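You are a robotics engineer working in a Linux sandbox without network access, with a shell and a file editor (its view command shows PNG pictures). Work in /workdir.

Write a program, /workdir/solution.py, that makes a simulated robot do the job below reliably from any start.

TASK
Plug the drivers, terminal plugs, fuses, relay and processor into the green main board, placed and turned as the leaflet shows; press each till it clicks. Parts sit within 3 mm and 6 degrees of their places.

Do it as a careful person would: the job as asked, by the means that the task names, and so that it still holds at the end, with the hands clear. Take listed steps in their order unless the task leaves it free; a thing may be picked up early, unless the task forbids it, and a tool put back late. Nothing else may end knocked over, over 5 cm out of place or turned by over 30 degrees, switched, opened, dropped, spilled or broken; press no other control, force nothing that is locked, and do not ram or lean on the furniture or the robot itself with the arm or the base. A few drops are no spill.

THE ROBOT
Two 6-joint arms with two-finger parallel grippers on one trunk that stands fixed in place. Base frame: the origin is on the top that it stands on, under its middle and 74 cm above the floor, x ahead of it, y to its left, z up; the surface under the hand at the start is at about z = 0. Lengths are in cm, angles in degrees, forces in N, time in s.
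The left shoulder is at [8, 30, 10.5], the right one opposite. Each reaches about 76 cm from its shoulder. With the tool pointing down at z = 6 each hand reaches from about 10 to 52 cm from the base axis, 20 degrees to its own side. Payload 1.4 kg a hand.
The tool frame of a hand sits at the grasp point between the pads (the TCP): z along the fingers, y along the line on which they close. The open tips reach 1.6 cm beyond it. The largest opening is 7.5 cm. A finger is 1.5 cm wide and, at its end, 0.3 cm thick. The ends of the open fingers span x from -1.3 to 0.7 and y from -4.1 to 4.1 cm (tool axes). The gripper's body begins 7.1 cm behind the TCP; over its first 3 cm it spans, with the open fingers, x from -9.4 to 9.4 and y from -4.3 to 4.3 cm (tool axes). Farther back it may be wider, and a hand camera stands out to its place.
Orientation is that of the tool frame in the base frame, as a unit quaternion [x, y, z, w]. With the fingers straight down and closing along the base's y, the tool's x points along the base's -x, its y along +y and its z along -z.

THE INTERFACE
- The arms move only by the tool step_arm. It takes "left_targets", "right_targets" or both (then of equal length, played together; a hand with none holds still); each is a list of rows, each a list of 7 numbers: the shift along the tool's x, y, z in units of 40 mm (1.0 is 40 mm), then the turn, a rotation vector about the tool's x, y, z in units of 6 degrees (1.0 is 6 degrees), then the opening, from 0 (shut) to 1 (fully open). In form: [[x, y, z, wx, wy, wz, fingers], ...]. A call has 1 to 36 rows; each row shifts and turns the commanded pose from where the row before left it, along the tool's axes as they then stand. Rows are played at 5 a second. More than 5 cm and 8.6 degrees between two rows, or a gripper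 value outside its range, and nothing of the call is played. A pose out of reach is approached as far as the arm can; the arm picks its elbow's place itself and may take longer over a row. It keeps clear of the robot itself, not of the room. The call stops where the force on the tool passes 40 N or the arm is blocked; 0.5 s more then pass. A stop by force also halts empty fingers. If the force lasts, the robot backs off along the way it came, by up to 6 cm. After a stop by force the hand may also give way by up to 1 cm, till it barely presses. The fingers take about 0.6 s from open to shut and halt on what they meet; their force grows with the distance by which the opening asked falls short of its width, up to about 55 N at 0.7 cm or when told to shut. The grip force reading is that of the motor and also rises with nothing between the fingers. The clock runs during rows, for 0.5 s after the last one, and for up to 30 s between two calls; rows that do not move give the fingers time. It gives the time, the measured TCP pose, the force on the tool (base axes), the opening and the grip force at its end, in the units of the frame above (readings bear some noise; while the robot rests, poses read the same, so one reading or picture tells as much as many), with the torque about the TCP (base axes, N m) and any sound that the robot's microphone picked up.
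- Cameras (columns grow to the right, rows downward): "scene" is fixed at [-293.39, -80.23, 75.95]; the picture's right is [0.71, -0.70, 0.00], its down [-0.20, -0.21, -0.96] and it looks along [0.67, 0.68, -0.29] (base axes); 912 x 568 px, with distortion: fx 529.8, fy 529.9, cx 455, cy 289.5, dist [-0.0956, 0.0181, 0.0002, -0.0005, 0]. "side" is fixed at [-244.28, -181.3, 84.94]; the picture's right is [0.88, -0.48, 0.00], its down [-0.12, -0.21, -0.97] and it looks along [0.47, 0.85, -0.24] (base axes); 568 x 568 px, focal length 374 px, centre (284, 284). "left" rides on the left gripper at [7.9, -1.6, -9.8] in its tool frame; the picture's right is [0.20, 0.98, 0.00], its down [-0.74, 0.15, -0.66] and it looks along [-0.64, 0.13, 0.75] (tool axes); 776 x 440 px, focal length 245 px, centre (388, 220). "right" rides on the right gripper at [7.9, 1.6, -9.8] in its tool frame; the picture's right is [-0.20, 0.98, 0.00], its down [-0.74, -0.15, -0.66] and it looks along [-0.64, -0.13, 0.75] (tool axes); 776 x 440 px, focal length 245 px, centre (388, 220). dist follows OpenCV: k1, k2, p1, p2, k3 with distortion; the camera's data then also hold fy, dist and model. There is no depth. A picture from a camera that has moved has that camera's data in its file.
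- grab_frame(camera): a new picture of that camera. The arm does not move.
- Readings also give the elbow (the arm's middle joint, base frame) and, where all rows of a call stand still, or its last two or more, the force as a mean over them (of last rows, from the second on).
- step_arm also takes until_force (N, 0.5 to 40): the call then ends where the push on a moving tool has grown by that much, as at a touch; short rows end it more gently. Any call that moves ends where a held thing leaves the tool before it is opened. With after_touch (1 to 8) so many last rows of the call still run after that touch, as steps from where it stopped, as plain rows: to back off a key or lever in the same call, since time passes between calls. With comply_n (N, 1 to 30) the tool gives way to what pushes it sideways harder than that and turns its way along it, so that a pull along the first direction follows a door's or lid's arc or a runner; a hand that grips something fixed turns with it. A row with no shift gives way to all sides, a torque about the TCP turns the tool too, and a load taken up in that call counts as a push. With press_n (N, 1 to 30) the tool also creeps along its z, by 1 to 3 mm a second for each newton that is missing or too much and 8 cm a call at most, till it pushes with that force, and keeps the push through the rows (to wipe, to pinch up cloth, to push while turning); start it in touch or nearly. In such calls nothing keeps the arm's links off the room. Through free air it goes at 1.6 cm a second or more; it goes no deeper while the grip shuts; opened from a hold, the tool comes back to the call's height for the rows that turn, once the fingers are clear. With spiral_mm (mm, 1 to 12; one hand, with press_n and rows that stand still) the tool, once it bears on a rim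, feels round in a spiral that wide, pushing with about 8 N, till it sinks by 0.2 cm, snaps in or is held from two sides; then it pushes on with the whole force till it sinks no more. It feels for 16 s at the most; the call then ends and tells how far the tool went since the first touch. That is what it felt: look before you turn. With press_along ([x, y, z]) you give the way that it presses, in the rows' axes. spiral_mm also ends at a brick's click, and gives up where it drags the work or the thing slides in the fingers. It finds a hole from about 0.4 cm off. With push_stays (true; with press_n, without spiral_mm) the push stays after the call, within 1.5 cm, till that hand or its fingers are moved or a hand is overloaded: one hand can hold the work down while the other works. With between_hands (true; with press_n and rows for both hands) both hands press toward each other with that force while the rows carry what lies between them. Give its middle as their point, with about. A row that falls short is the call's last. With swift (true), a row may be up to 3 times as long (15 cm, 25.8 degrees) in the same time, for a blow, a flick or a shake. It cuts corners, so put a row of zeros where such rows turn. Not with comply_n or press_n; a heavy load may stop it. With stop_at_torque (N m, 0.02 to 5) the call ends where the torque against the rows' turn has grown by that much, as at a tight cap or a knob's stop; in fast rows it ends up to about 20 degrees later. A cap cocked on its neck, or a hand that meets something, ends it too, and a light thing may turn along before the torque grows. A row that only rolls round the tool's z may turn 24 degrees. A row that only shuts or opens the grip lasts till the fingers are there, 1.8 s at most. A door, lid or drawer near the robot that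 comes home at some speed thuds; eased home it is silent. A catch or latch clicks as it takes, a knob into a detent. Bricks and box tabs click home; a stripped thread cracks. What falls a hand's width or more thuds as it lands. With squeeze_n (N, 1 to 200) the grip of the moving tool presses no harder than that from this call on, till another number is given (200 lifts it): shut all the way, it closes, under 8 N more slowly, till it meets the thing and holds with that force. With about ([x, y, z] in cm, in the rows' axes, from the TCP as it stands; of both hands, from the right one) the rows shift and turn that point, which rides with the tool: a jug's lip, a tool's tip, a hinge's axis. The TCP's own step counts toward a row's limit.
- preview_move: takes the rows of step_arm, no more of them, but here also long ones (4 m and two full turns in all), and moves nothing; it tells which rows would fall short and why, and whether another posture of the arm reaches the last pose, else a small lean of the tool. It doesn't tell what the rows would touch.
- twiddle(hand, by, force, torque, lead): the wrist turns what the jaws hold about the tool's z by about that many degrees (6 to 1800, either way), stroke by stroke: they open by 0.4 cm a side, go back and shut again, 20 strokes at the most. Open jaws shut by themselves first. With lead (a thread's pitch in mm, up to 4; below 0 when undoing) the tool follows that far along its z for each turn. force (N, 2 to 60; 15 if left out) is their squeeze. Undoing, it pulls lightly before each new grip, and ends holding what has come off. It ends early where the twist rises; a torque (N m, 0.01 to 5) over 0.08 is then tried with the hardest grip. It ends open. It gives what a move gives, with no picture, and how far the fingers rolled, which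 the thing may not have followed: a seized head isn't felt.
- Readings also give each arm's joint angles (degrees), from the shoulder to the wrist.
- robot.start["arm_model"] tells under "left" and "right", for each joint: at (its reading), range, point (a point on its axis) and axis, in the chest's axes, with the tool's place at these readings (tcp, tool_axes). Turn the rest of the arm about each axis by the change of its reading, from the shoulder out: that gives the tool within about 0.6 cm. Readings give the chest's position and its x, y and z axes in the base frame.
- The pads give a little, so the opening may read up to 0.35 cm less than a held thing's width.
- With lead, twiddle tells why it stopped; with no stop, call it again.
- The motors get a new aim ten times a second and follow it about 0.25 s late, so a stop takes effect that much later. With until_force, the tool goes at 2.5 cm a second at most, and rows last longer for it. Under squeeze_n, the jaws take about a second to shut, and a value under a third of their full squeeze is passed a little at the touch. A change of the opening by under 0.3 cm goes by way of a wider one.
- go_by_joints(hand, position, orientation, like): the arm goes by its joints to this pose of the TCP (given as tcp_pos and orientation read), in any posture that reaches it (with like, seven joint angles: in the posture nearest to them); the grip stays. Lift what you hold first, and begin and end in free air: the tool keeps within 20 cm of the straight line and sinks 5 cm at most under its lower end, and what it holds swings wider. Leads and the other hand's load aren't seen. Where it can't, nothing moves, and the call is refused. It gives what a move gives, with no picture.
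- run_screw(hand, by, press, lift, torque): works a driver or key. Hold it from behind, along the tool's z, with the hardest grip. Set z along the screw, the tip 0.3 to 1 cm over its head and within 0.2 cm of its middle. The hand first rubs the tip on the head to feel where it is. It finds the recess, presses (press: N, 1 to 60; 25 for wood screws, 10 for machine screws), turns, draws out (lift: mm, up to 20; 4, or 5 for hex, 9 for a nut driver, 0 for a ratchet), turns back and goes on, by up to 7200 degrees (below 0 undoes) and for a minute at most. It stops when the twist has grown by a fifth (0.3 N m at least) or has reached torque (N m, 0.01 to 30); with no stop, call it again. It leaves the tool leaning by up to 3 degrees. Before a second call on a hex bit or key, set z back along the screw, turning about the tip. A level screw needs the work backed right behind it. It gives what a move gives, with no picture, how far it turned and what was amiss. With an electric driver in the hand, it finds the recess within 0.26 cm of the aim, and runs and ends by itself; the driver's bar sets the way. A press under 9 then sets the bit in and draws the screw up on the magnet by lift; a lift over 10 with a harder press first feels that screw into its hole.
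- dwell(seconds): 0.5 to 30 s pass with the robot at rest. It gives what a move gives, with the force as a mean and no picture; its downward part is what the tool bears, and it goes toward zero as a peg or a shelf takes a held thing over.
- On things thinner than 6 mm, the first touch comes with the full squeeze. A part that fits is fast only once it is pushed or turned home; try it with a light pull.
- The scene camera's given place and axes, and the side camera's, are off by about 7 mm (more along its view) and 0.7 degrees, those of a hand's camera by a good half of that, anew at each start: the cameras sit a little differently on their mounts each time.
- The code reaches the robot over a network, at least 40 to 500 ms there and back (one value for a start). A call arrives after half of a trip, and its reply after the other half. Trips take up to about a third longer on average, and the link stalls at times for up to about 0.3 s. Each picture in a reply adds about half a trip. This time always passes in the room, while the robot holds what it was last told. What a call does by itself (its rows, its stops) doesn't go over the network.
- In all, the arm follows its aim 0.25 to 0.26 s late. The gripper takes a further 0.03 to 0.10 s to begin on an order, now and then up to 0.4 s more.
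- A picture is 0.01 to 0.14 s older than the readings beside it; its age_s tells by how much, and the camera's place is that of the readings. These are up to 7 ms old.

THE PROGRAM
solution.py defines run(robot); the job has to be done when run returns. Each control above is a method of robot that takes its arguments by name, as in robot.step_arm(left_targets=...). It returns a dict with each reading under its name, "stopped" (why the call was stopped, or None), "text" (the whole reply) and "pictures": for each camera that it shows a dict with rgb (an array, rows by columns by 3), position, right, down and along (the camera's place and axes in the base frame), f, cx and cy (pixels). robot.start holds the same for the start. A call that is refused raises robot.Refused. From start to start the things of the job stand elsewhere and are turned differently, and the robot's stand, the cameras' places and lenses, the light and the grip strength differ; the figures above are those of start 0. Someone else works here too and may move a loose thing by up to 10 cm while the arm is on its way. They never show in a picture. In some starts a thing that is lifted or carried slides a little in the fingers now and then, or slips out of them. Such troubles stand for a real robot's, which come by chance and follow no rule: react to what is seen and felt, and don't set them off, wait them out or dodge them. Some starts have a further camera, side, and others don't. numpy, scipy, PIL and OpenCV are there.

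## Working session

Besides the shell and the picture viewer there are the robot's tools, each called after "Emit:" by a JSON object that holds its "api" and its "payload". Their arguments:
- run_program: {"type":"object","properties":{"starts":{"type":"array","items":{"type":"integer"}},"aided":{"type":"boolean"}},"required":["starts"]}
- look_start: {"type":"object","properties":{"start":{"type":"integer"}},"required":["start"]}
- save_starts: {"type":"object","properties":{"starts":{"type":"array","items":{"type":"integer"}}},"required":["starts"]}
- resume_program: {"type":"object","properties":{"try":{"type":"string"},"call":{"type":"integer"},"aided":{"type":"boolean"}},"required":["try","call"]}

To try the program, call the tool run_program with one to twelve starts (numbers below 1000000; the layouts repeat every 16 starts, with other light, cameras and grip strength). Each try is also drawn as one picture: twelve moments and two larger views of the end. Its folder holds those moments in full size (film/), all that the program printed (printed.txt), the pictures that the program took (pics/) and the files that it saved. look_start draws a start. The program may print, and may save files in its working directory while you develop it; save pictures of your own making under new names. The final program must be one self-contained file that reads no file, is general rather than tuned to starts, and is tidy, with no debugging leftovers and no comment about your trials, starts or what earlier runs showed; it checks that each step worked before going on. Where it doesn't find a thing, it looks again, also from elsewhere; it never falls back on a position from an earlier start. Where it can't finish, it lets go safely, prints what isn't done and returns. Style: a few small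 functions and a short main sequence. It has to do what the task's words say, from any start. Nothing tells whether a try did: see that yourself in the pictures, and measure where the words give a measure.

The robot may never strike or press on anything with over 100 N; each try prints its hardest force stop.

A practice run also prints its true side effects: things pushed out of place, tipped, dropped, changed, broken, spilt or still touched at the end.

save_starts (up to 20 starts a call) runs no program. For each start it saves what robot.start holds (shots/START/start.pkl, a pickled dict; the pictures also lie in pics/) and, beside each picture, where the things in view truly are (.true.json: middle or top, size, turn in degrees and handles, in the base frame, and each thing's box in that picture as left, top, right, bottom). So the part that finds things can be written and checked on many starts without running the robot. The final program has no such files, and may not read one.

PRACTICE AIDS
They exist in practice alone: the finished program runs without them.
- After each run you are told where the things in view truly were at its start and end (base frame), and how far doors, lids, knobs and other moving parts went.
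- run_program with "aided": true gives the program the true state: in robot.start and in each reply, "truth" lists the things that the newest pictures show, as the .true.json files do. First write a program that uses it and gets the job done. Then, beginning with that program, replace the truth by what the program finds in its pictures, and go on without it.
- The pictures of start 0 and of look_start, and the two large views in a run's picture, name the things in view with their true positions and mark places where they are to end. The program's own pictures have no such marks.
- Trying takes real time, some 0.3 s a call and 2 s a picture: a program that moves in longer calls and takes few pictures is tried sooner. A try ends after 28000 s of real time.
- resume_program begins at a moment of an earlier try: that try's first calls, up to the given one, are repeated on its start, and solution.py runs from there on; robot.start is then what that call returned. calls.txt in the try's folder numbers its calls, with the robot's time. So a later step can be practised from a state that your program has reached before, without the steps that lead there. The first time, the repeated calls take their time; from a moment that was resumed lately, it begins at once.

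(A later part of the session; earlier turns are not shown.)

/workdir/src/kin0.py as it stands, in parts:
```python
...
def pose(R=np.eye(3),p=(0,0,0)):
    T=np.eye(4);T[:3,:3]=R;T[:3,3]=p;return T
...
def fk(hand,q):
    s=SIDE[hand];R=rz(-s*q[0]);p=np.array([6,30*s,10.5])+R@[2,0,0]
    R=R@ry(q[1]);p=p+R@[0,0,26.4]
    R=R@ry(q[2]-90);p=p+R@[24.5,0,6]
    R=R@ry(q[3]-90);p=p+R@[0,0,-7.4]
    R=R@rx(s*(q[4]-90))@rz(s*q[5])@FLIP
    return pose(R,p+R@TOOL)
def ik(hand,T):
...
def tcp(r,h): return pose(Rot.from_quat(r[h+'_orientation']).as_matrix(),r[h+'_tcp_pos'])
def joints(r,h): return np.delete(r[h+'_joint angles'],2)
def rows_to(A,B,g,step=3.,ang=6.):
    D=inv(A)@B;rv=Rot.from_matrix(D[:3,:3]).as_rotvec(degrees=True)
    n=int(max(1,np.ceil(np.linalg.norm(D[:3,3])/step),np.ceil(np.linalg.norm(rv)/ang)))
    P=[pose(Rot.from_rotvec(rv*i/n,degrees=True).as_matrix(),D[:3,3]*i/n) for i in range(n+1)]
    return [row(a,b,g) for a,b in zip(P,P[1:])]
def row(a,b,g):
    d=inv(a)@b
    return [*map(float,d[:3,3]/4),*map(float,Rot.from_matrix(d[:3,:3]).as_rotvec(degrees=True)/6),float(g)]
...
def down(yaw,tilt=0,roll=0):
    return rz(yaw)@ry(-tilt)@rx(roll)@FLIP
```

Emit:
{"api": "run_program", "payload": {"starts": [0], "aided": true}}

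```text
start 0: the program ran to its end; ended at 27 s after 25 calls; force stops 0; side effects: none; picture: runs/003_start0/film.png
truly, at the start (base frame, cm): green main board middle [39.7, 21.1, 1.4], turned 133.0 degrees; motor driver middle [43.5, 45.5, 1.2], turned -7.0 degrees; motor driver middle [54.9, 29.8, 1.2], turned -103.0 degrees; motor driver middle [45.9, 34.3, 1.2], turned -149.0 degrees; motor driver middle [75.9, 38.9, 1.2], turned -29.0 degrees; motor driver middle [73.5, 32.0, 1.2], turned 137.0 degrees; motor driver middle [71.1, 40.8, 1.1], turned 171.0 degrees; terminal plug middle [16.5, -5.5, 1.3], turned 104.0 degrees; terminal plug middle [60.2, 14.3, 0.7], turned -49.0 degrees; plug-in fuse middle [55.5, 11.6, 0.4], turned 167.0 degrees; plug-in fuse middle [66.2, 35.2, 1.8], turned -55.0 degrees; power relay middle [15.8, 10.0, 2.6], turned 153.0 degrees; processor module middle [12.0, 14.4, 1.0], turned -156.0 degrees; drive unit parts board middle [59.2, 39.1, 1.0], turned -135.0 degrees; drive unit parts board middle [23.1, 3.0, 1.0], turned -135.0 degrees; drive unit leaflet middle [62.1, -2.1, 13.3], turned -133.0 degrees
truly, at the end (base frame, cm): green main board middle [39.7, 21.1, 1.4], turned 133.0 degrees; motor driver middle [43.5, 45.5, 1.2], turned -7.0 degrees; motor driver middle [54.9, 29.8, 1.2], turned -103.0 degrees; motor driver middle [45.9, 34.3, 1.2], turned -149.0 degrees; motor driver middle [73.5, 32.0, 1.2], turned 137.0 degrees; terminal plug middle [16.5, -5.5, 1.3], turned 104.0 degrees; terminal plug middle [60.2, 14.3, 0.7], turned -49.0 degrees; plug-in fuse middle [55.5, 11.6, 0.4], turned 167.0 degrees; plug-in fuse middle [66.2, 35.2, 1.8], turned -55.0 degrees; power relay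 middle [15.8, 10.0, 2.6], turned 153.0 degrees; processor module middle [12.0, 14.4, 1.0], turned -156.0 degrees; drive unit parts board middle [59.2, 39.1, 1.0], turned -135.0 degrees; drive unit parts board middle [23.1, 3.0, 1.0], turned -135.0 degrees; drive unit leaflet middle [62.1, -2.1, 13.3], turned -133.0 degrees; brown mailer left outer wall middle [37.7, 21.0, -33.8], turned to -0.0 degrees (shut 90.0, open 0.0); brown mailer left inner wall middle [32.9, 25.7, -33.8], turned to 0.0 degrees (shut 90.0, open 0.0)
truly, parts that move: brown mailer left outer wall turns from 90 (shut) to 0 (open) degrees: -0 at the start, -0 to -0 on the way, -0 at the end; brown mailer left inner wall turns from 90 (shut) to 0 (open) degrees: 0 at the start, 0 to 0 on the way, 0 at the end
-0.  ] [3.9, -2.8, 4.1] None []
pic dt 0.6 ['stopped', 'text', 'taken', 'truth', 'pictures']
ik [ 23.15  26.9   71.68  48.05  78.77 -16.48]
dt 0.9 12.4 err [ 0.05  0.07 -0.26  0.12 -0.01  0.5 ] fk [ 0.02  0.03  0.07 -0.04 -0.11 -0.04] [5.6, -2.6, 2.6] None []
pic dt 0.9 ['stopped', 'text', 'taken', 'truth', 'pictures']
ik [ 10.64  44.7   42.38  62.32  72.12 -27.43]
dt 0.8 14.4 err [-0.18  0.01  0.22 -0.04 -0.34  0.6 ] fk [-0.01  0.05 -0.02  0.04 -0.   -0.03] [4.3, -0.9, 1.1] None []
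pic dt 0.6 ['stopped', 'text', 'taken', 'truth', 'pictures']
ik [40.25 19.29 82.69 43.05 88.42 -2.26]
dt 1.1 17.2 err [ 0.14  0.12 -0.25  0.26  0.37 -0.27] fk [ 0.01  0.    0.03 -0.1  -0.03  0.01] [0.4, 0.6, -0.2] None []
pic dt 0.6 ['stopped', 'text', 'taken', 'truth', 'pictures']
ik [13.09 18.12 80.11 81.77 90.   13.09]
dt 1.5 20.2 err [-0.06 -0.26 -0.14 -0.23 -0.34 -0.34] fk [-0.    0.01  0.    0.06  0.07  0.04] [-6.7, 1.7, -3.3] None []
pic dt 0.9 ['stopped', 'text', 'taken', 'truth', 'pictures']
ik [11.2  31.93 71.58 76.5  90.   11.2 ]
dt 0.7 21.8 err [-0.09 -0.29 -0.25 -0.11  0.23  0.23] fk [-0.03 -0.02 -0.01  0.06 -0.01 -0.03] [-9.1, 3.0, -3.1] None []
pic dt 0.5 ['stopped', 'text', 'taken', 'truth', 'pictures']
ik [11.2  31.93 71.58 76.5  90.   11.2 ]
dt 0.5 23.0 err [-0.08 -0.3  -0.24 -0.11  0.11  0.23] fk [ 0.   -0.02 -0.03  0.04  0.   -0.03] [-3.0, 0.2, -0.5] None []
ik [11.2  31.93 71.58 76.5  90.   11.2 ]
dt 0.4 23.9 err [-0.08 -0.3  -0.24 -0.11  0.11  0.23] fk [ 0.   -0.02 -0.03  0.04  0.   -0.03] [-2.7, 0.3, -0.6] None []
ik [11.2  31.93 71.58 76.5  90.   11.2 ]
dt 0.4 24.8 err [-0.08 -0.3  -0.24 -0.11  0.11  0.23] fk [ 0.   -0.02 -0.03  0.04  0.   -0.03] [-2.7, 0.0, -0.2] None []
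every row is in reach
t: 26.7
left_tcp_pos: [41.93, 21.71, 8.76]
left_orientation: [-0.002, 1.0, -0.001, -0.001]
left_ft_force: [-3.1, 0.5, -0.7]
left_mean force: [-2.63, 0.16, -0.52]
left_ft_torque: [0.0, 0.02, -0.02]
left_grip_width: 7.49
left_finger_force: 0.1
left_joint angles: [11.6, 32.0, 0.0, 72.1, 76.0, 89.9, 11.8]
left_elbow: [21.61, 26.81, 32.98]
right_tcp_pos: [30.71, -29.67, 12.1]
right_orientation: [-0.002, 1.0, 0.003, -0.01]
right_ft_force: [-1.1, -0.4, 0.9]
right_mean force: [-0.08, 0.15, 0.02]
right_ft_torque: [-0.01, 0.01, -0.04]
right_grip_width: 7.54
right_finger_force: 0.1
right_joint angles: [0.5, 5.2, 0.0, 100.3, 75.7, 89.7, 0.3]
right_elbow: [10.19, -29.94, 36.74]
chest position: [-0.0, -0.02, 10.49]
chest axes: [[1.0, 0.0, 0.0], [0.0, 1.0, 0.0], [0.0, 0.0, 1.0]]
```

```bash
cd /workdir; ls runs/003_start0 runs/003_start0/pics; head -c 3500 runs/003_start0/printed.txt; cat runs/003_start0/calls.txt | head
```

```text
runs/003_start0:
calls.txt
film
film.png
pics
printed.txt
solution.py

runs/003_start0/pics:
000_left.json
000_left.png
000_right.json
000_right.png
000_scene.json
000_scene.png
000_side.json
000_side.png
002_left.json
002_left.png
004_left.json
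004_left.png
007_left.json
007_left.png
009_left.json
009_left.png
011_left.json
011_left.png
014_left.json
014_left.png
016_left.json
016_left.png
018_left.json
018_left.png
021_left.json
021_left.png
023_left.json
023_left.png
['Refused', '__class__', '__delattr__', '__dict__', '__dir__', '__doc__', '__eq__', '__firstlineno__', '__format__', '__ge__', '__getattr__', '__getattribute__', '__getstate__', '__gt__', '__hash__', '__init__', '__init_subclass__', '__le__', '__lt__', '__module__', '__ne__', '__new__', '__reduce__', '__reduce_ex__', '__repr__', '__setattr__', '__sizeof__', '__static_attributes__', '__str__', '__subclasshook__', '__weakref__', '_answer', '_n', 'start']
fk [ 0.04 -0.03  0.01 -0.07 -0.05 -0.01] [ 0.38 25.75 75.81 80.39 89.87  0.5 ] [ 0.4 25.8 75.7 80.4 89.8  0.5]
ik [-0.    4.24 82.19 78.57 90.    0.  ]
dt 0.7 1.5 err [ 0.2  -0.1   0.07 -0.11 -0.06 -0.01] fk [-0.01  0.01 -0.03 -0.01  0.06 -0.01] [2.9, -0.2, 1.8] None []
t: 1.5
left_tcp_pos: [36.2, 29.9, 20.07]
left_orientation: [0.0, 0.991, -0.001, 0.131]
left_ft_force: [2.9, -0.2, 1.8]
left_ft_torque: [0.0, -0.04, -0.01]
left_grip_width: 7.49
left_finger_force: 0.1
left_joint angles: [0.1, 4.7, 0.0, 81.6, 78.7, 89.9, 0.1]
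left_elbow: [10.07, 30.16, 36.51]
right_tcp_pos: [30.71, -29.68, 12.1]
right_orientation: [-0.002, 1.0, 0.003, -0.01]
right_ft_force: [-0.2, 0.1, -0.3]
right_ft_torque: [0.02, -0.01, 0.04]
right_grip_width: 7.54
right_finger_force: 0.1
right_joint angles: [0.5, 5.2, 0.0, 100.3, 75.7, 89.7, 0.3]
right_elbow: [10.19, -29.94, 36.74]
left joints allow a turn about the tool's z of: [120.0, -120.0]
chest position: [-0.0, -0.02, 10.49]
chest axes: [[1.0, 0.0, 0.0], [0.0, 1.0, 0.0], [0.0, 0.0, 1.0]]
pic dt 0.9 ['stopped', 'text', 'taken', 'truth', 'pictures']
taken
ik [ 22.5   29.59  45.97  66.28  76.99 -15.98]
dt 1.2 4.2 err [ 0.16  0.14  0.07 -0.02  0.1   0.32] fk [-0.02  0.01 -0.03  0.08  0.1   0.09] [-9.5, 4.1, -8.4] None []
pic dt 0.6 ['stopped', 'text', 'taken', 'truth', 'pictures']
ik [ 23.61  27.78  53.39  45.42  74.22 -11.41]
dt 0.7 5.8 err [ 0.02  0.2  -0.34  0.59  0.48  0.36] fk [-0.01 -0.04 -0.01 -0.03 -0.08 -0.02] [-2.4, 1.0, -1.5] None []
pic dt 0.9 ['stopped', 'text', 'taken', 'truth', 'pictures']
ik [ 12.91  42.56  29.76  53.79  67.55 -15.57]
dt 0.8 7.8 err [ 0.03  0.12  1.04 -0.24 -1.5   0.24] fk [ 0.01  0.06 -0.05  0.09  0.08  0.06] [9.0, -1.4, 4.3] None []
pic dt 0.5 ['stopped', 'text', 'taken', 'truth', 'pictures']
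ik [36.97 35.28 34.61 65.27 85.74 -4.27]
dt 1.0 10.3 err [-0.07  0.29  0.4  -0.49 -0.49 -0.17] fk [-0.    0.06  0.03  0.02 -0.01 -0.  ] [3.9, -2.8, 4.1] None []
pic dt 0.6 ['stopped', 'text', 'taken', 'truth', 'pictures']
ik [ 23.15  26.9   71.68  48.05  78.77 -16.48]
dt 0.9 12.4 err [ 0.05  0.07 -0.26  0.12 -0.01  0.5 ] fk [ 0.02  0.03  0.07 -0.04 -0.11 -0.04] [5.6, -2.6, 2.6] None []
pic dt 0.9 ['stopped', 'text', 'taken', 'truth', 'pictures']
ik [ 10.64  44.7   42.38  62.32  72.12 -27.43]
dt 0.8 14.4 err [-0.18  0.01  0.22 -0.04 -0.34  0.6 ] fk [-0.01  0.05 -0.02  0.04 -0.   -0.03] [4.3, -0.9, 1.1] None []
pic dt 0.6 ['stopped', 'text', 'taken', 'truth', 'pictures']
ik [40.25 19.29 82.69 43.05 88.42 -2.26]
dt 1.1 17.2 err [ 0.14  0.12 -0.25  0.26  0.37 -0.27] fk [ 0.01  0.    0.03 -0.1  -0.03  0.01] [0.4, 0.6, -0.2] None []
pic dt 0.6 ['stopped', 'text', 'taken', 'truth', 'pictures']
ik [13.09 18.12 80.11 81.77 90.   13.09]
dt 1.5 20.2 err [-0.06 -0.26 -0.14 -0.23 -0.34 -0.34] fk [-0.    0.01  0.    0.06  0.07  0.04] [-6.7, 1.7, -3.3] None []
pic dt 0.9 ['stopped', 'text', 'taken', 'truth', 'pictures']
ik [11.2  31.93 71.58 76.5  90.   11.2 ]
dt 0.7 21.8 err [-0.09 -0.29 -0.25 -0.11  0.23  0.23] fk [-0.03 -0.02 -0.01  0.06 -0.01 -0.03] [-9.1, 31 1.5 s step_arm
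2 1.7 s grab_frame
3 4.2 s step_arm
4 4.5 s grab_frame
5 5.8 s step_arm
6 6.0 s grab_frame
7 7.8 s step_arm
8 8.0 s grab_frame
9 10.3 s step_arm
10 10.5 s grab_frame
```

```bash
cd /workdir; cat > show.py <<'E'
#!/usr/bin/env python3
# show.py out scale cols [rot] file[:x0,y0,x1,y1] ...
import sys,cv2,numpy as np
out,sc,cols=sys.argv[1],float(sys.argv[2]),int(sys.argv[3]);a=sys.argv[4:]
rot=a[0]=='rot'
if rot:a=a[1:]
ims=[]
for f in a:
    f,*c=f.split(':');im=cv2.imread(f)
    if c:
        x0,y0,x1,y1=map(int,c[0].split(','));im=im[y0:y1,x0:x1]
    if rot: im=im[::-1,::-1]
    im=cv2.resize(im,None,fx=sc,fy=sc,interpolation=cv2.INTER_CUBIC if sc>1 else cv2.INTER_AREA)
    cv2.putText(im,f.split('/')[-1][:-4],(3,12),0,.45,(255,255,0),1)
    ims.append(im)
H=max(i.shape[0] for i in ims);W=max(i.shape[1] for i in ims)
ims=[cv2.copyMakeBorder(i,0,H-i.shape[0],0,W-i.shape[1],0) for i in ims]
while len(ims)%cols: ims.append(ims[0]*0)
cv2.imwrite('/workdir/pics/'+out+'.png',np.vstack([np.hstack(ims[i:i+cols]) for i in range(0,len(ims),cols)]))
E
chmod +x show.py; P=runs/003_start0/pics; ./show.py a 1 2 rot $P/004_left.png $P/007_left.png $P/009_left.png $P/014_left.png $P/016_left.png $P/018_left.png
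```

```text
(no output)
```

View /workdir/pics/a.png

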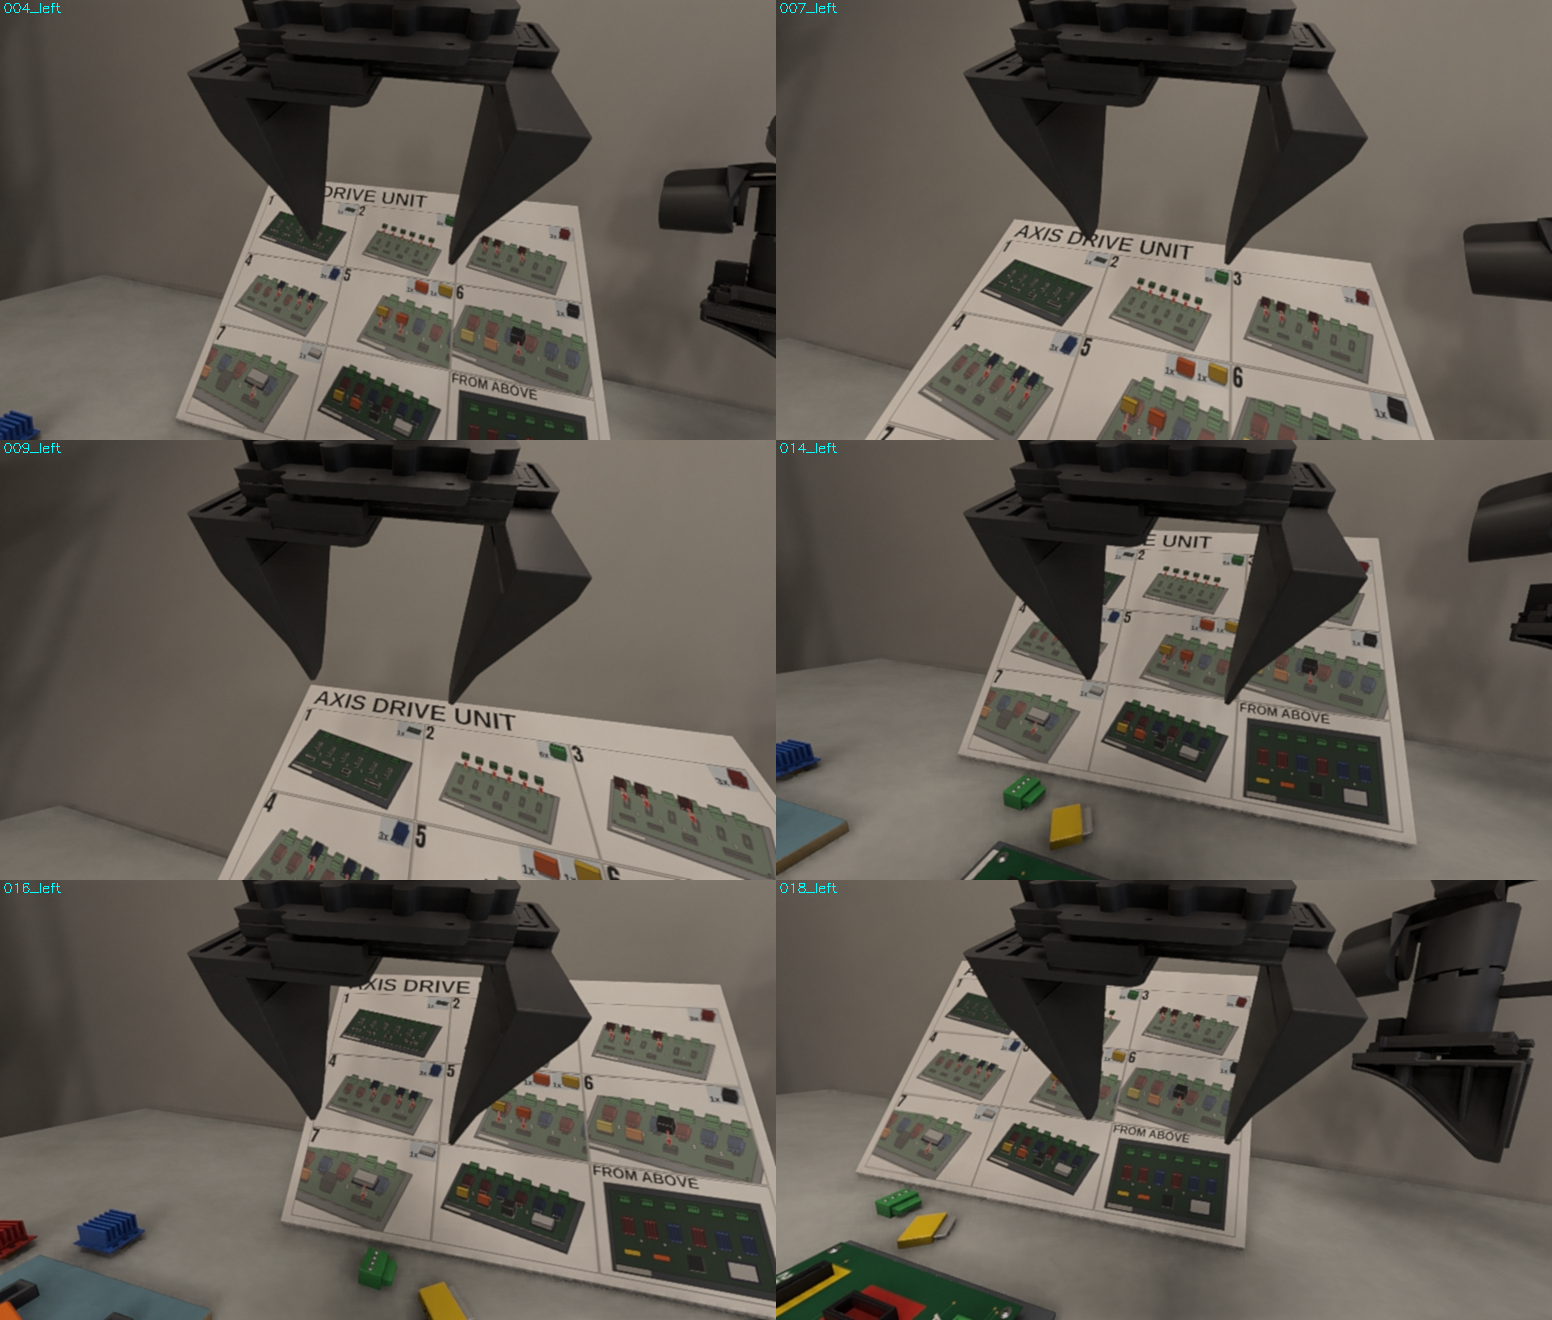

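```bash
cd /workdir; cat > exp/base.py <<'E'
class X:
    def __init__(s,robot,h):
        s.robot=robot;s.h=h;s.r=robot.start;s.C=tcp(s.r,h);s.g=1;s.log=[]
    def play(s,rows,**kw):
        for i in range(0,len(rows),36):
            s.r=s.robot.step_arm(**{s.h+'_targets':rows[i:i+36]},**kw)
            if s.r['stopped']: print('STOP',s.r['stopped']);break
        return s.r
    def go(s,T,g=None,step=3.,ang=6.,**kw):
        if ik(s.h,T) is None: print('unreachable',T[:3,3]);return None
        if g is not None:s.g=g
        s.play(rows_to(s.C,T,s.g,step,ang),**kw);s.C=T
        return s.r
    def jgo(s,T,g=None):
        if g is not None:s.g=g
        a,b=ik(s.h,s.C),ik(s.h,T)
        if b is None: print('unreachable',T[:3,3]);return None
        n=int(np.abs(a-b).sum()/7)+1
        P=[fk(s.h,a+(b-a)*i/n) for i in range(n+1)]
        s.play([row(x,y,s.g) for x,y in zip(P,P[1:])]);s.C=T
        return s.r
    def pic(s,tag=''):
        r=s.robot.grab_frame(camera=s.h)
        s.log.append(dict(tag=tag,pic=r['pictures'][s.h],tcp=tcp(s.r,s.h),q=joints(s.r,s.h),cmd=s.C,truth=r.get('truth'),w=s.r[s.h+'_grip_width']))
    def save(s,name='log.pkl'): pickle.dump(s.log,open(name,'wb'))
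E
cat > exp/p2.py <<'E'
def run(robot):
    x=X(robot,'left')
    n=np.array([-.65,.61,.45]);up=np.array([.33,-.31,.89]);rt=np.array([-.68,-.73,0]);o=np.array([55,4.5,0])
    x.go(pose(down(-30,30),[45,15,16]))
    for u,v in [(11,10),(16,10),(13,13),(0,10),(3,12),(-13,10),(-13,19),(0,19),(13,19),(13,27),(0,27),(-13,27)]:
        x.go(pose(down(-43,58),o+u*rt+v*up+4.2*n));x.pic('leaf')
    x.go(pose(down(-10,30),[50,22,20]))
    for p,yaw,tilt in [((40,22,12),0,0),((36,30,7),0,0),((42,28,7),0,0),((42,20,7),0,0),((47,16,6),0,5),((44,10,7),-20,5),((36,18,7),0,0),((38,24,7),90,0),((44,16,7),70,0),((38,24,7),-90,0),((44,14,7),-110,0),((36,28,7),-110,0)]:
        if x.jgo(pose(down(yaw,tilt),p)): x.pic('board')
    for c,yaws in [((43.5,45.5),(-70,-7,50,120)),((45.9,34.3),(110,30,-59,-105))]:
        for yaw in yaws:
            if x.jgo(pose(down(yaw),[*c,6])): x.pic('drv')
    x.jgo(pose(down(-40),[30,15,12]))
    for c,yaws in [((15.8,10),(40,-27,-117,-170)),((12,14.4),(-156,-66,24)),((16.5,-5.5),(14,-30,-76,-120,-166))]:
        for yaw in yaws:
            if x.jgo(pose(down(yaw),[*c,7.5 if c[1]>0 else 6])): x.pic('part')
    x.save()
E
cat src/kin0.py exp/base.py exp/p2.py > solution.py
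```

```text
(no output)
```

Emit:
{"api": "run_program", "payload": {"starts": [0], "aided": true}}

```text
start 0: the program ran to its end; ended at 138 s after 87 calls; force stops 0; side effects: none; picture: runs/004_start0/film.png
truly, at the start (base frame, cm): green main board middle [39.7, 21.1, 1.4], turned 133.0 degrees; motor driver middle [43.5, 45.5, 1.2], turned -7.0 degrees; motor driver middle [54.9, 29.8, 1.2], turned -103.0 degrees; motor driver middle [45.9, 34.3, 1.2], turned -149.0 degrees; motor driver middle [75.9, 38.9, 1.2], turned -29.0 degrees; motor driver middle [73.5, 32.0, 1.2], turned 137.0 degrees; motor driver middle [71.1, 40.8, 1.1], turned 171.0 degrees; terminal plug middle [16.5, -5.5, 1.3], turned 104.0 degrees; terminal plug middle [60.2, 14.3, 0.7], turned -49.0 degrees; plug-in fuse middle [55.5, 11.6, 0.4], turned 167.0 degrees; plug-in fuse middle [66.2, 35.2, 1.8], turned -55.0 degrees; power relay middle [15.8, 10.0, 2.6], turned 153.0 degrees; processor module middle [12.0, 14.4, 1.0], turned -156.0 degrees; drive unit parts board middle [59.2, 39.1, 1.0], turned -135.0 degrees; drive unit parts board middle [23.1, 3.0, 1.0], turned -135.0 degrees; drive unit leaflet middle [62.1, -2.1, 13.3], turned -133.0 degrees
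truly, at the end (base frame, cm): green main board middle [39.7, 21.1, 1.4], turned 133.0 degrees; terminal plug middle [10.5, 1.2, 1.3], turned 81.0 degrees; terminal plug middle [16.5, -5.5, 1.3], turned 104.0 degrees; terminal plug middle [60.2, 14.3, 0.7], turned -49.0 degrees; terminal plug middle [15.3, 0.4, 2.3], turned 117.0 degrees; plug-in fuse middle [55.5, 11.6, 0.4], turned 167.0 degrees; power relay middle [15.8, 10.0, 2.6], turned 153.0 degrees; processor module middle [12.0, 14.4, 1.0], turned -156.0 degrees; drive unit parts board middle [23.1, 3.0, 1.0], turned -135.0 degrees; stock carton middle [20.6, -5.1, -30.5], turned -45.0 degrees; drive unit leaflet middle [62.1, -2.1, 13.3], turned -133.0 degrees
truly, parts that move: brown mailer left inner wall turns from 90 (shut) to 0 (open) degrees: 0 at the start, 0 to 0 on the way, 0 at the end; brown mailer left outer wall turns from 90 (shut) to 0 (open) degrees: -0 at the start, -0 to -0 on the way, -0 at the end; brown mailer front wall turns from 90 (shut) to 0 (open) degrees: 0 at the start, 0 to 0 on the way, 0 at the end; brown mailer left lid wing turns from 90 (shut) to 0 (open) degrees: 0 at the start, 0 to 0 on the way, 0 at the end; brown mailer lid turns from 90 (shut) to 0 (open) degrees: -0 at the start, -0 to -0 on the way, -0 at the end
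unreachable [67.38 10.66 18.8 ]
unreachable [ 52.34 -10.8   25.92]
unreachable [61.18 -1.31 25.92]
unreachable [70.02  8.18 25.92]
```

```bash
cd /workdir; ls runs/004_start0; cat > t.py <<'E'
exec(open('src/kin0.py').read())
L=pickle.load(open('runs/004_start0/log.pkl','rb'))
import os;os.makedirs('d4',exist_ok=True)
for i,l in enumerate(L):
    cv2.imwrite(f'd4/{i}.png',l['pic']['rgb'][...,::-1]);print(i,l['tag'],end=';')
E
python3 t.py; ./show.py a 2.2 2 rot d4/0.png:150,0,600,230 d4/1.png:150,0,600,230 d4/3.png:150,0,600,230 d4/7.png:150,0,600,230
```

```text
calls.txt
film
film.png
log.pkl
pics
printed.txt
solution.py
0 leaf;1 leaf;2 leaf;3 leaf;4 leaf;5 leaf;6 leaf;7 leaf;8 leaf;9 leaf;10 leaf;11 leaf;12 board;13 board;14 board;15 board;16 board;17 board;18 board;19 board;20 board;21 board;22 board;23 board;24 drv;25 drv;26 drv;27 drv;28 drv;29 drv;30 drv;31 drv;32 part;33 part;34 part;35 part;36 part;37 part;38 part;39 part;40 part;41 part;42 part;43 part;
```

View /workdir/pics/a.png

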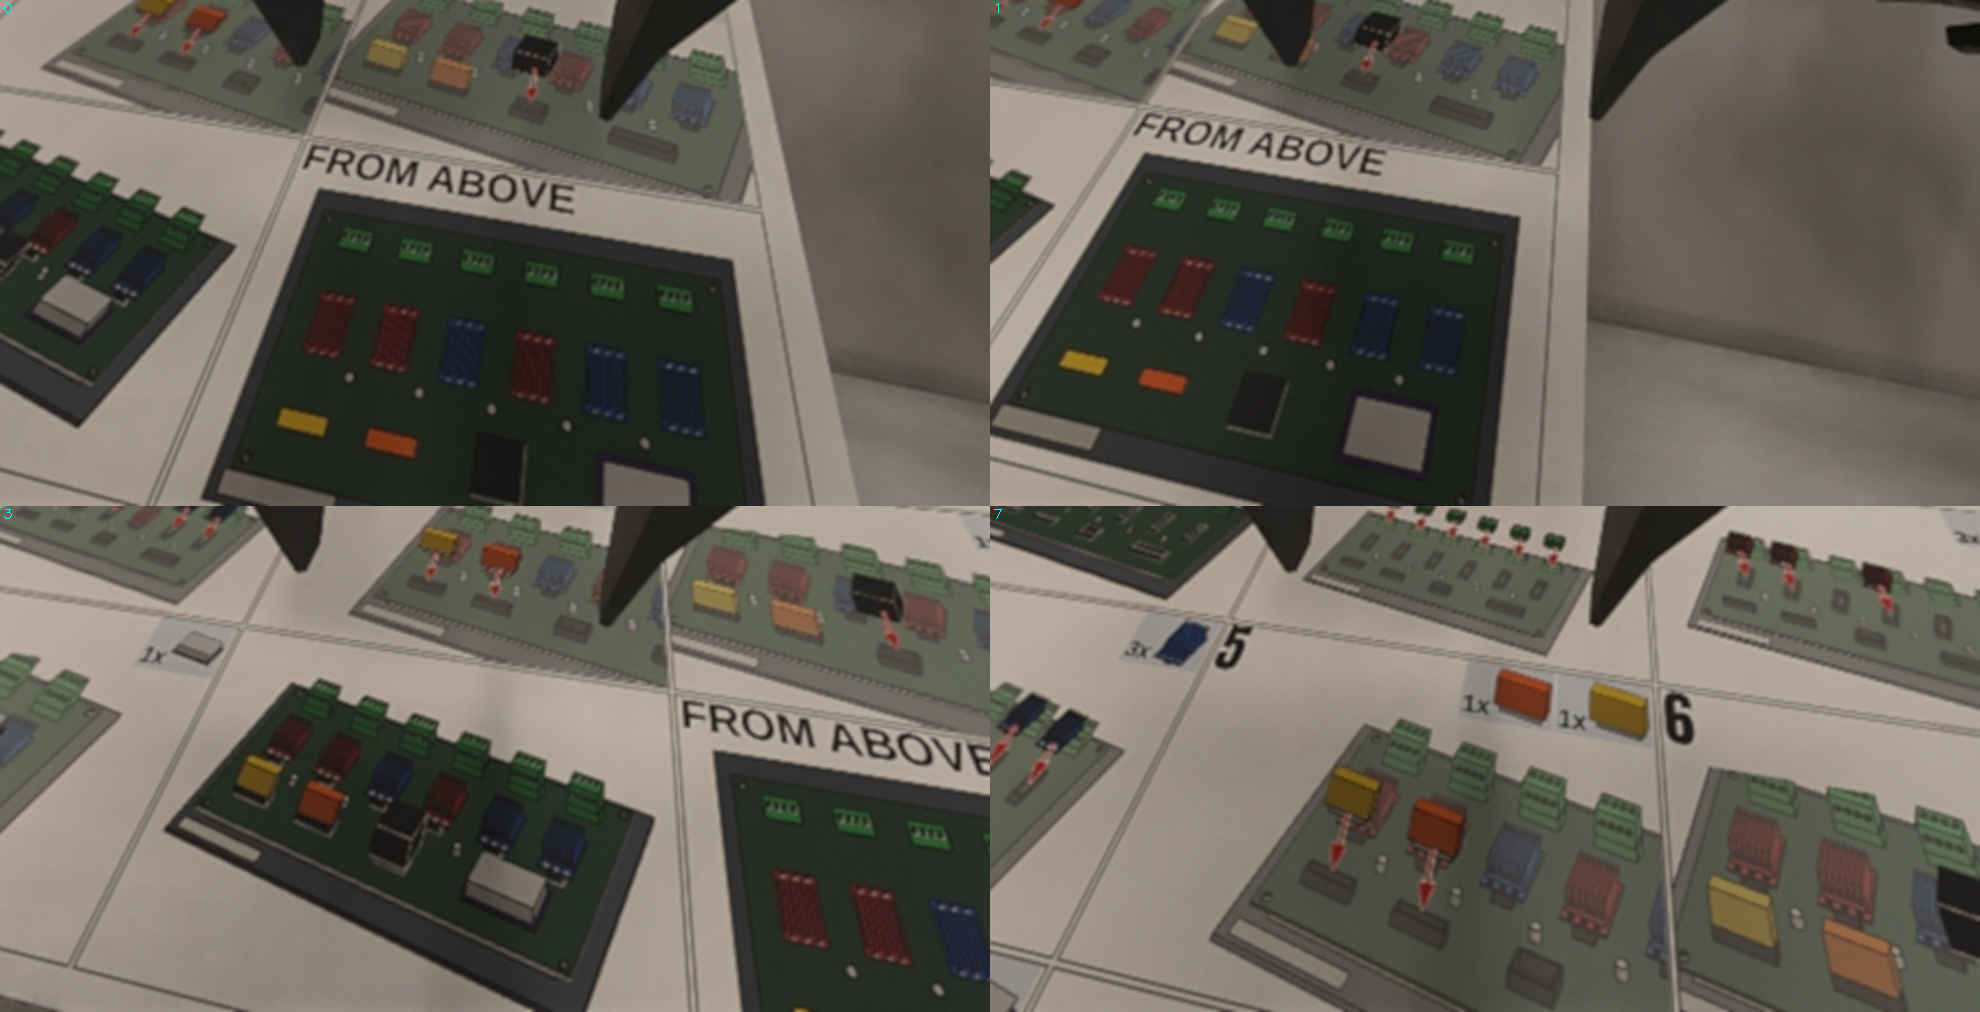

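```bash
cd /workdir; ./show.py a 1.25 2 rot d4/13.png:0,0,776,330 d4/15.png:0,0,776,330 d4/16.png:0,0,776,330 d4/19.png:0,0,776,330 d4/20.png:0,0,776,330 d4/23.png:0,0,776,330; ./show.py b 2.4 4 rot $(for i in 24 25 26 27 28 29 30 31 32 33 34 35 36 37 38 39 40 41 42 43; do echo d4/$i.png:280,0,480,140; done)
```

```text
(no output)
```

View /workdir/pics/a.png

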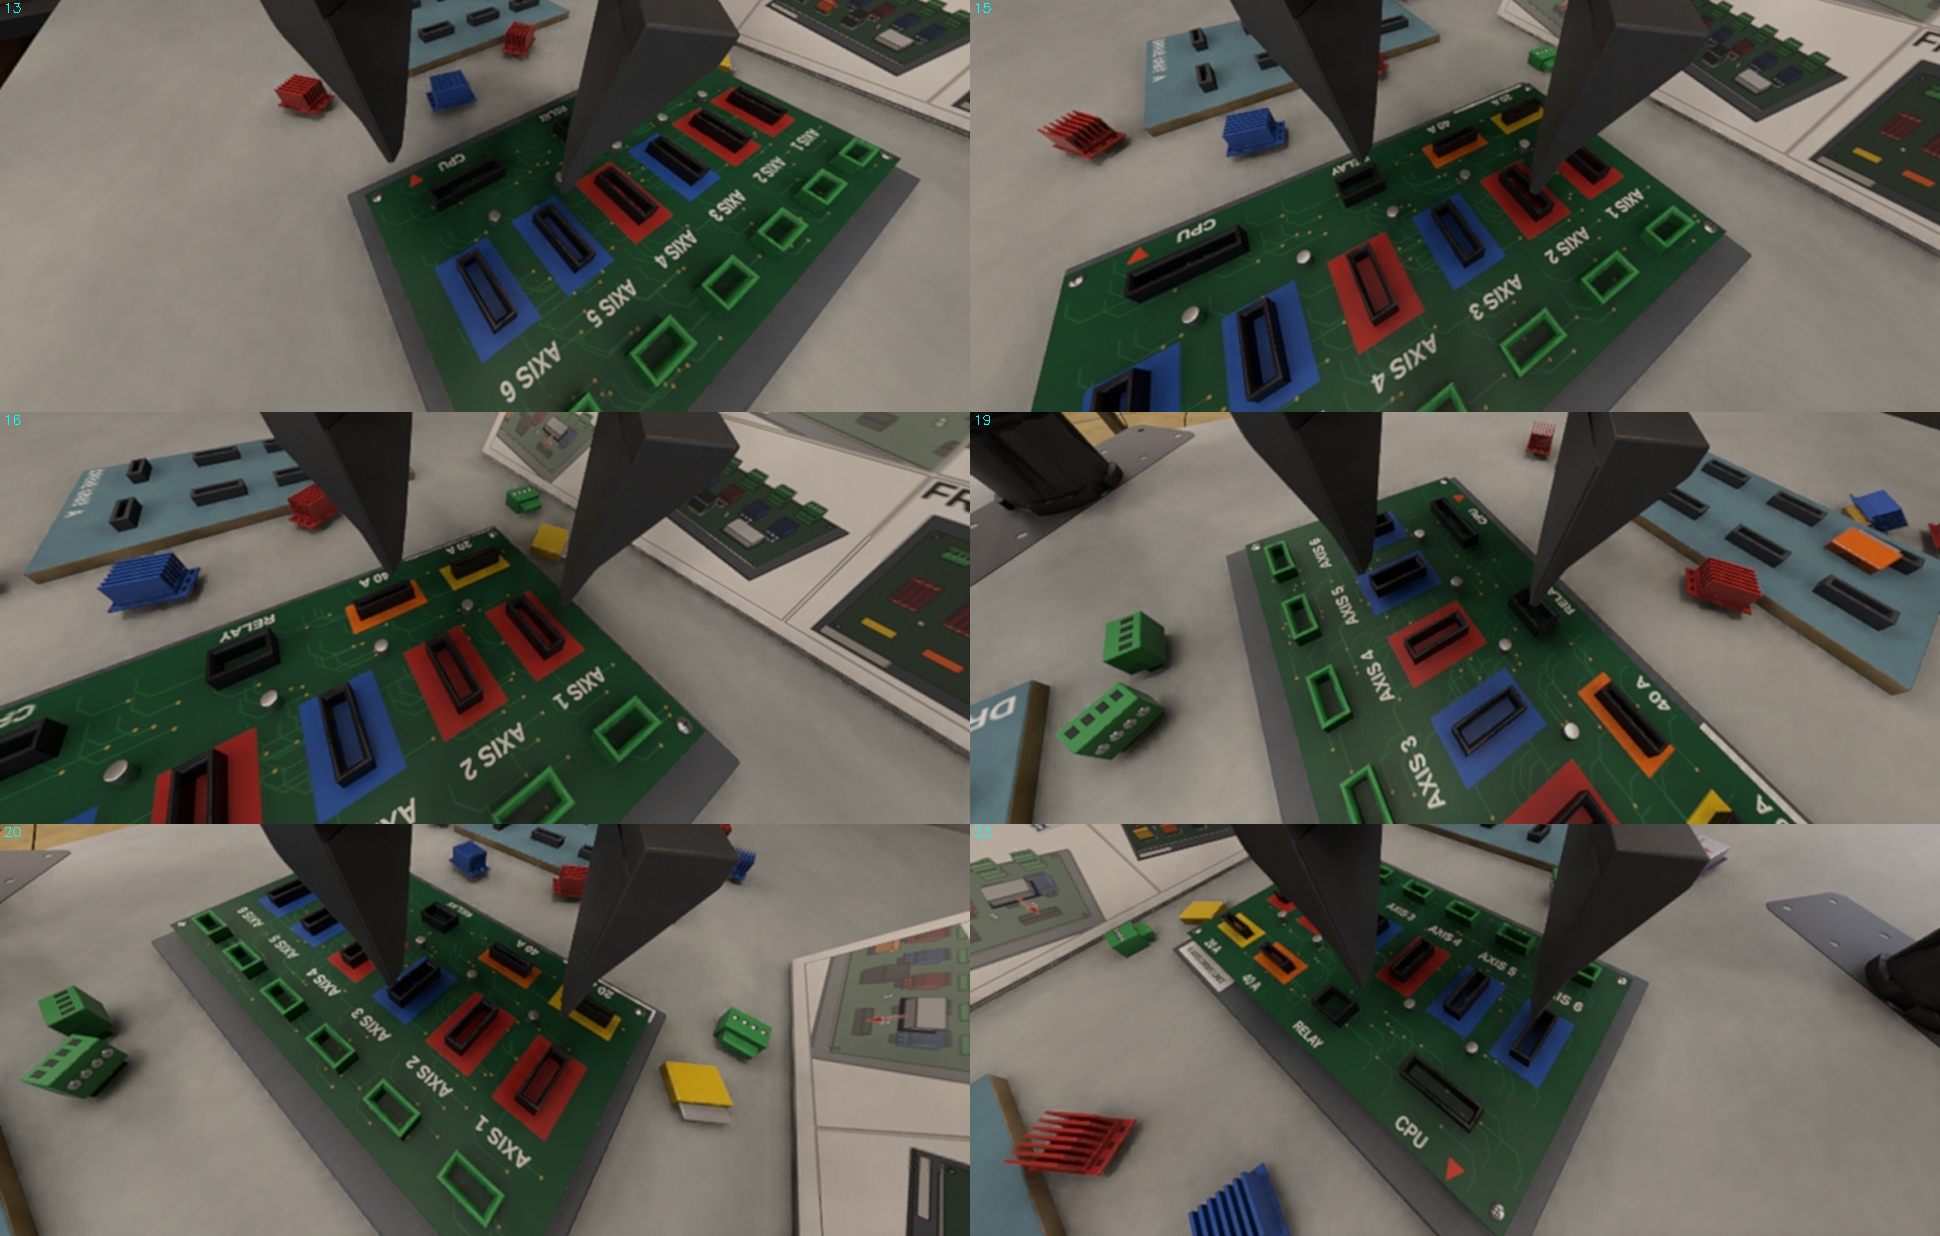

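View /workdir/pics/b.png

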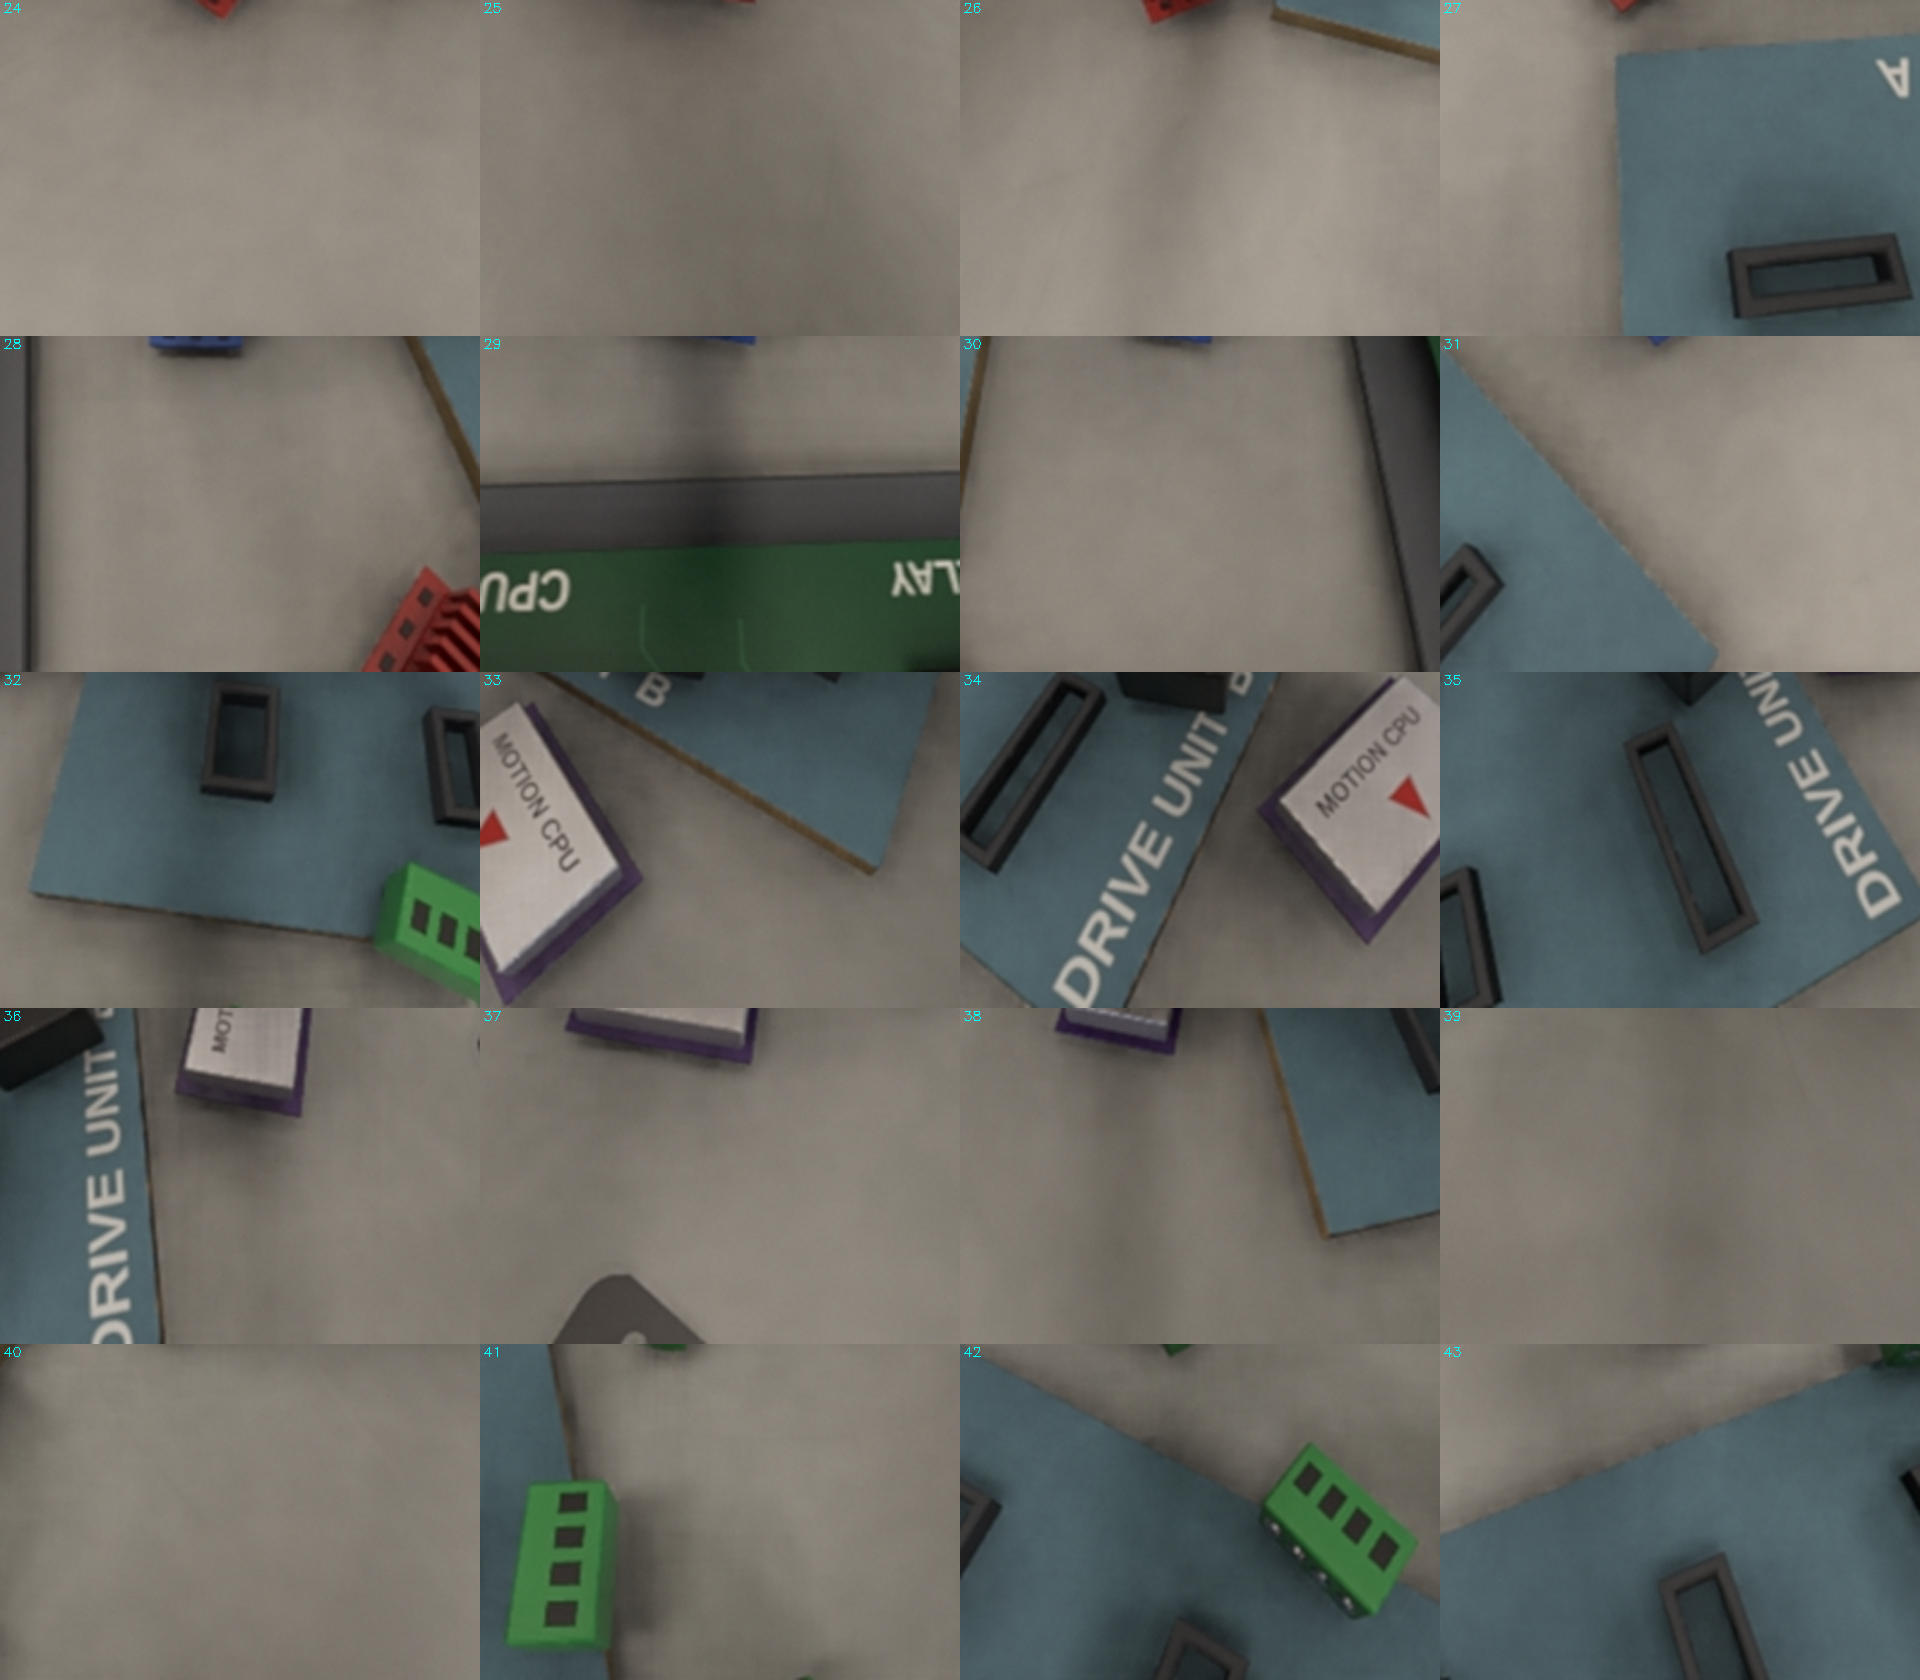

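```bash
cd /workdir; ./show.py b 3.2 5 rot $(for i in 24 25 26 27 28 29 30 31 32 33 34 35 36 37 38 39 40 41 42 43; do echo d4/$i.png:335,105,450,200; done); python3 - <<'E'
import cv2,numpy as np
im=cv2.imread('/workdir/pics/b.png');cv2.imwrite('/workdir/pics/b.png',(255*(im/255.)**.6).astype('uint8'))
E
```

```text
(no output)
```

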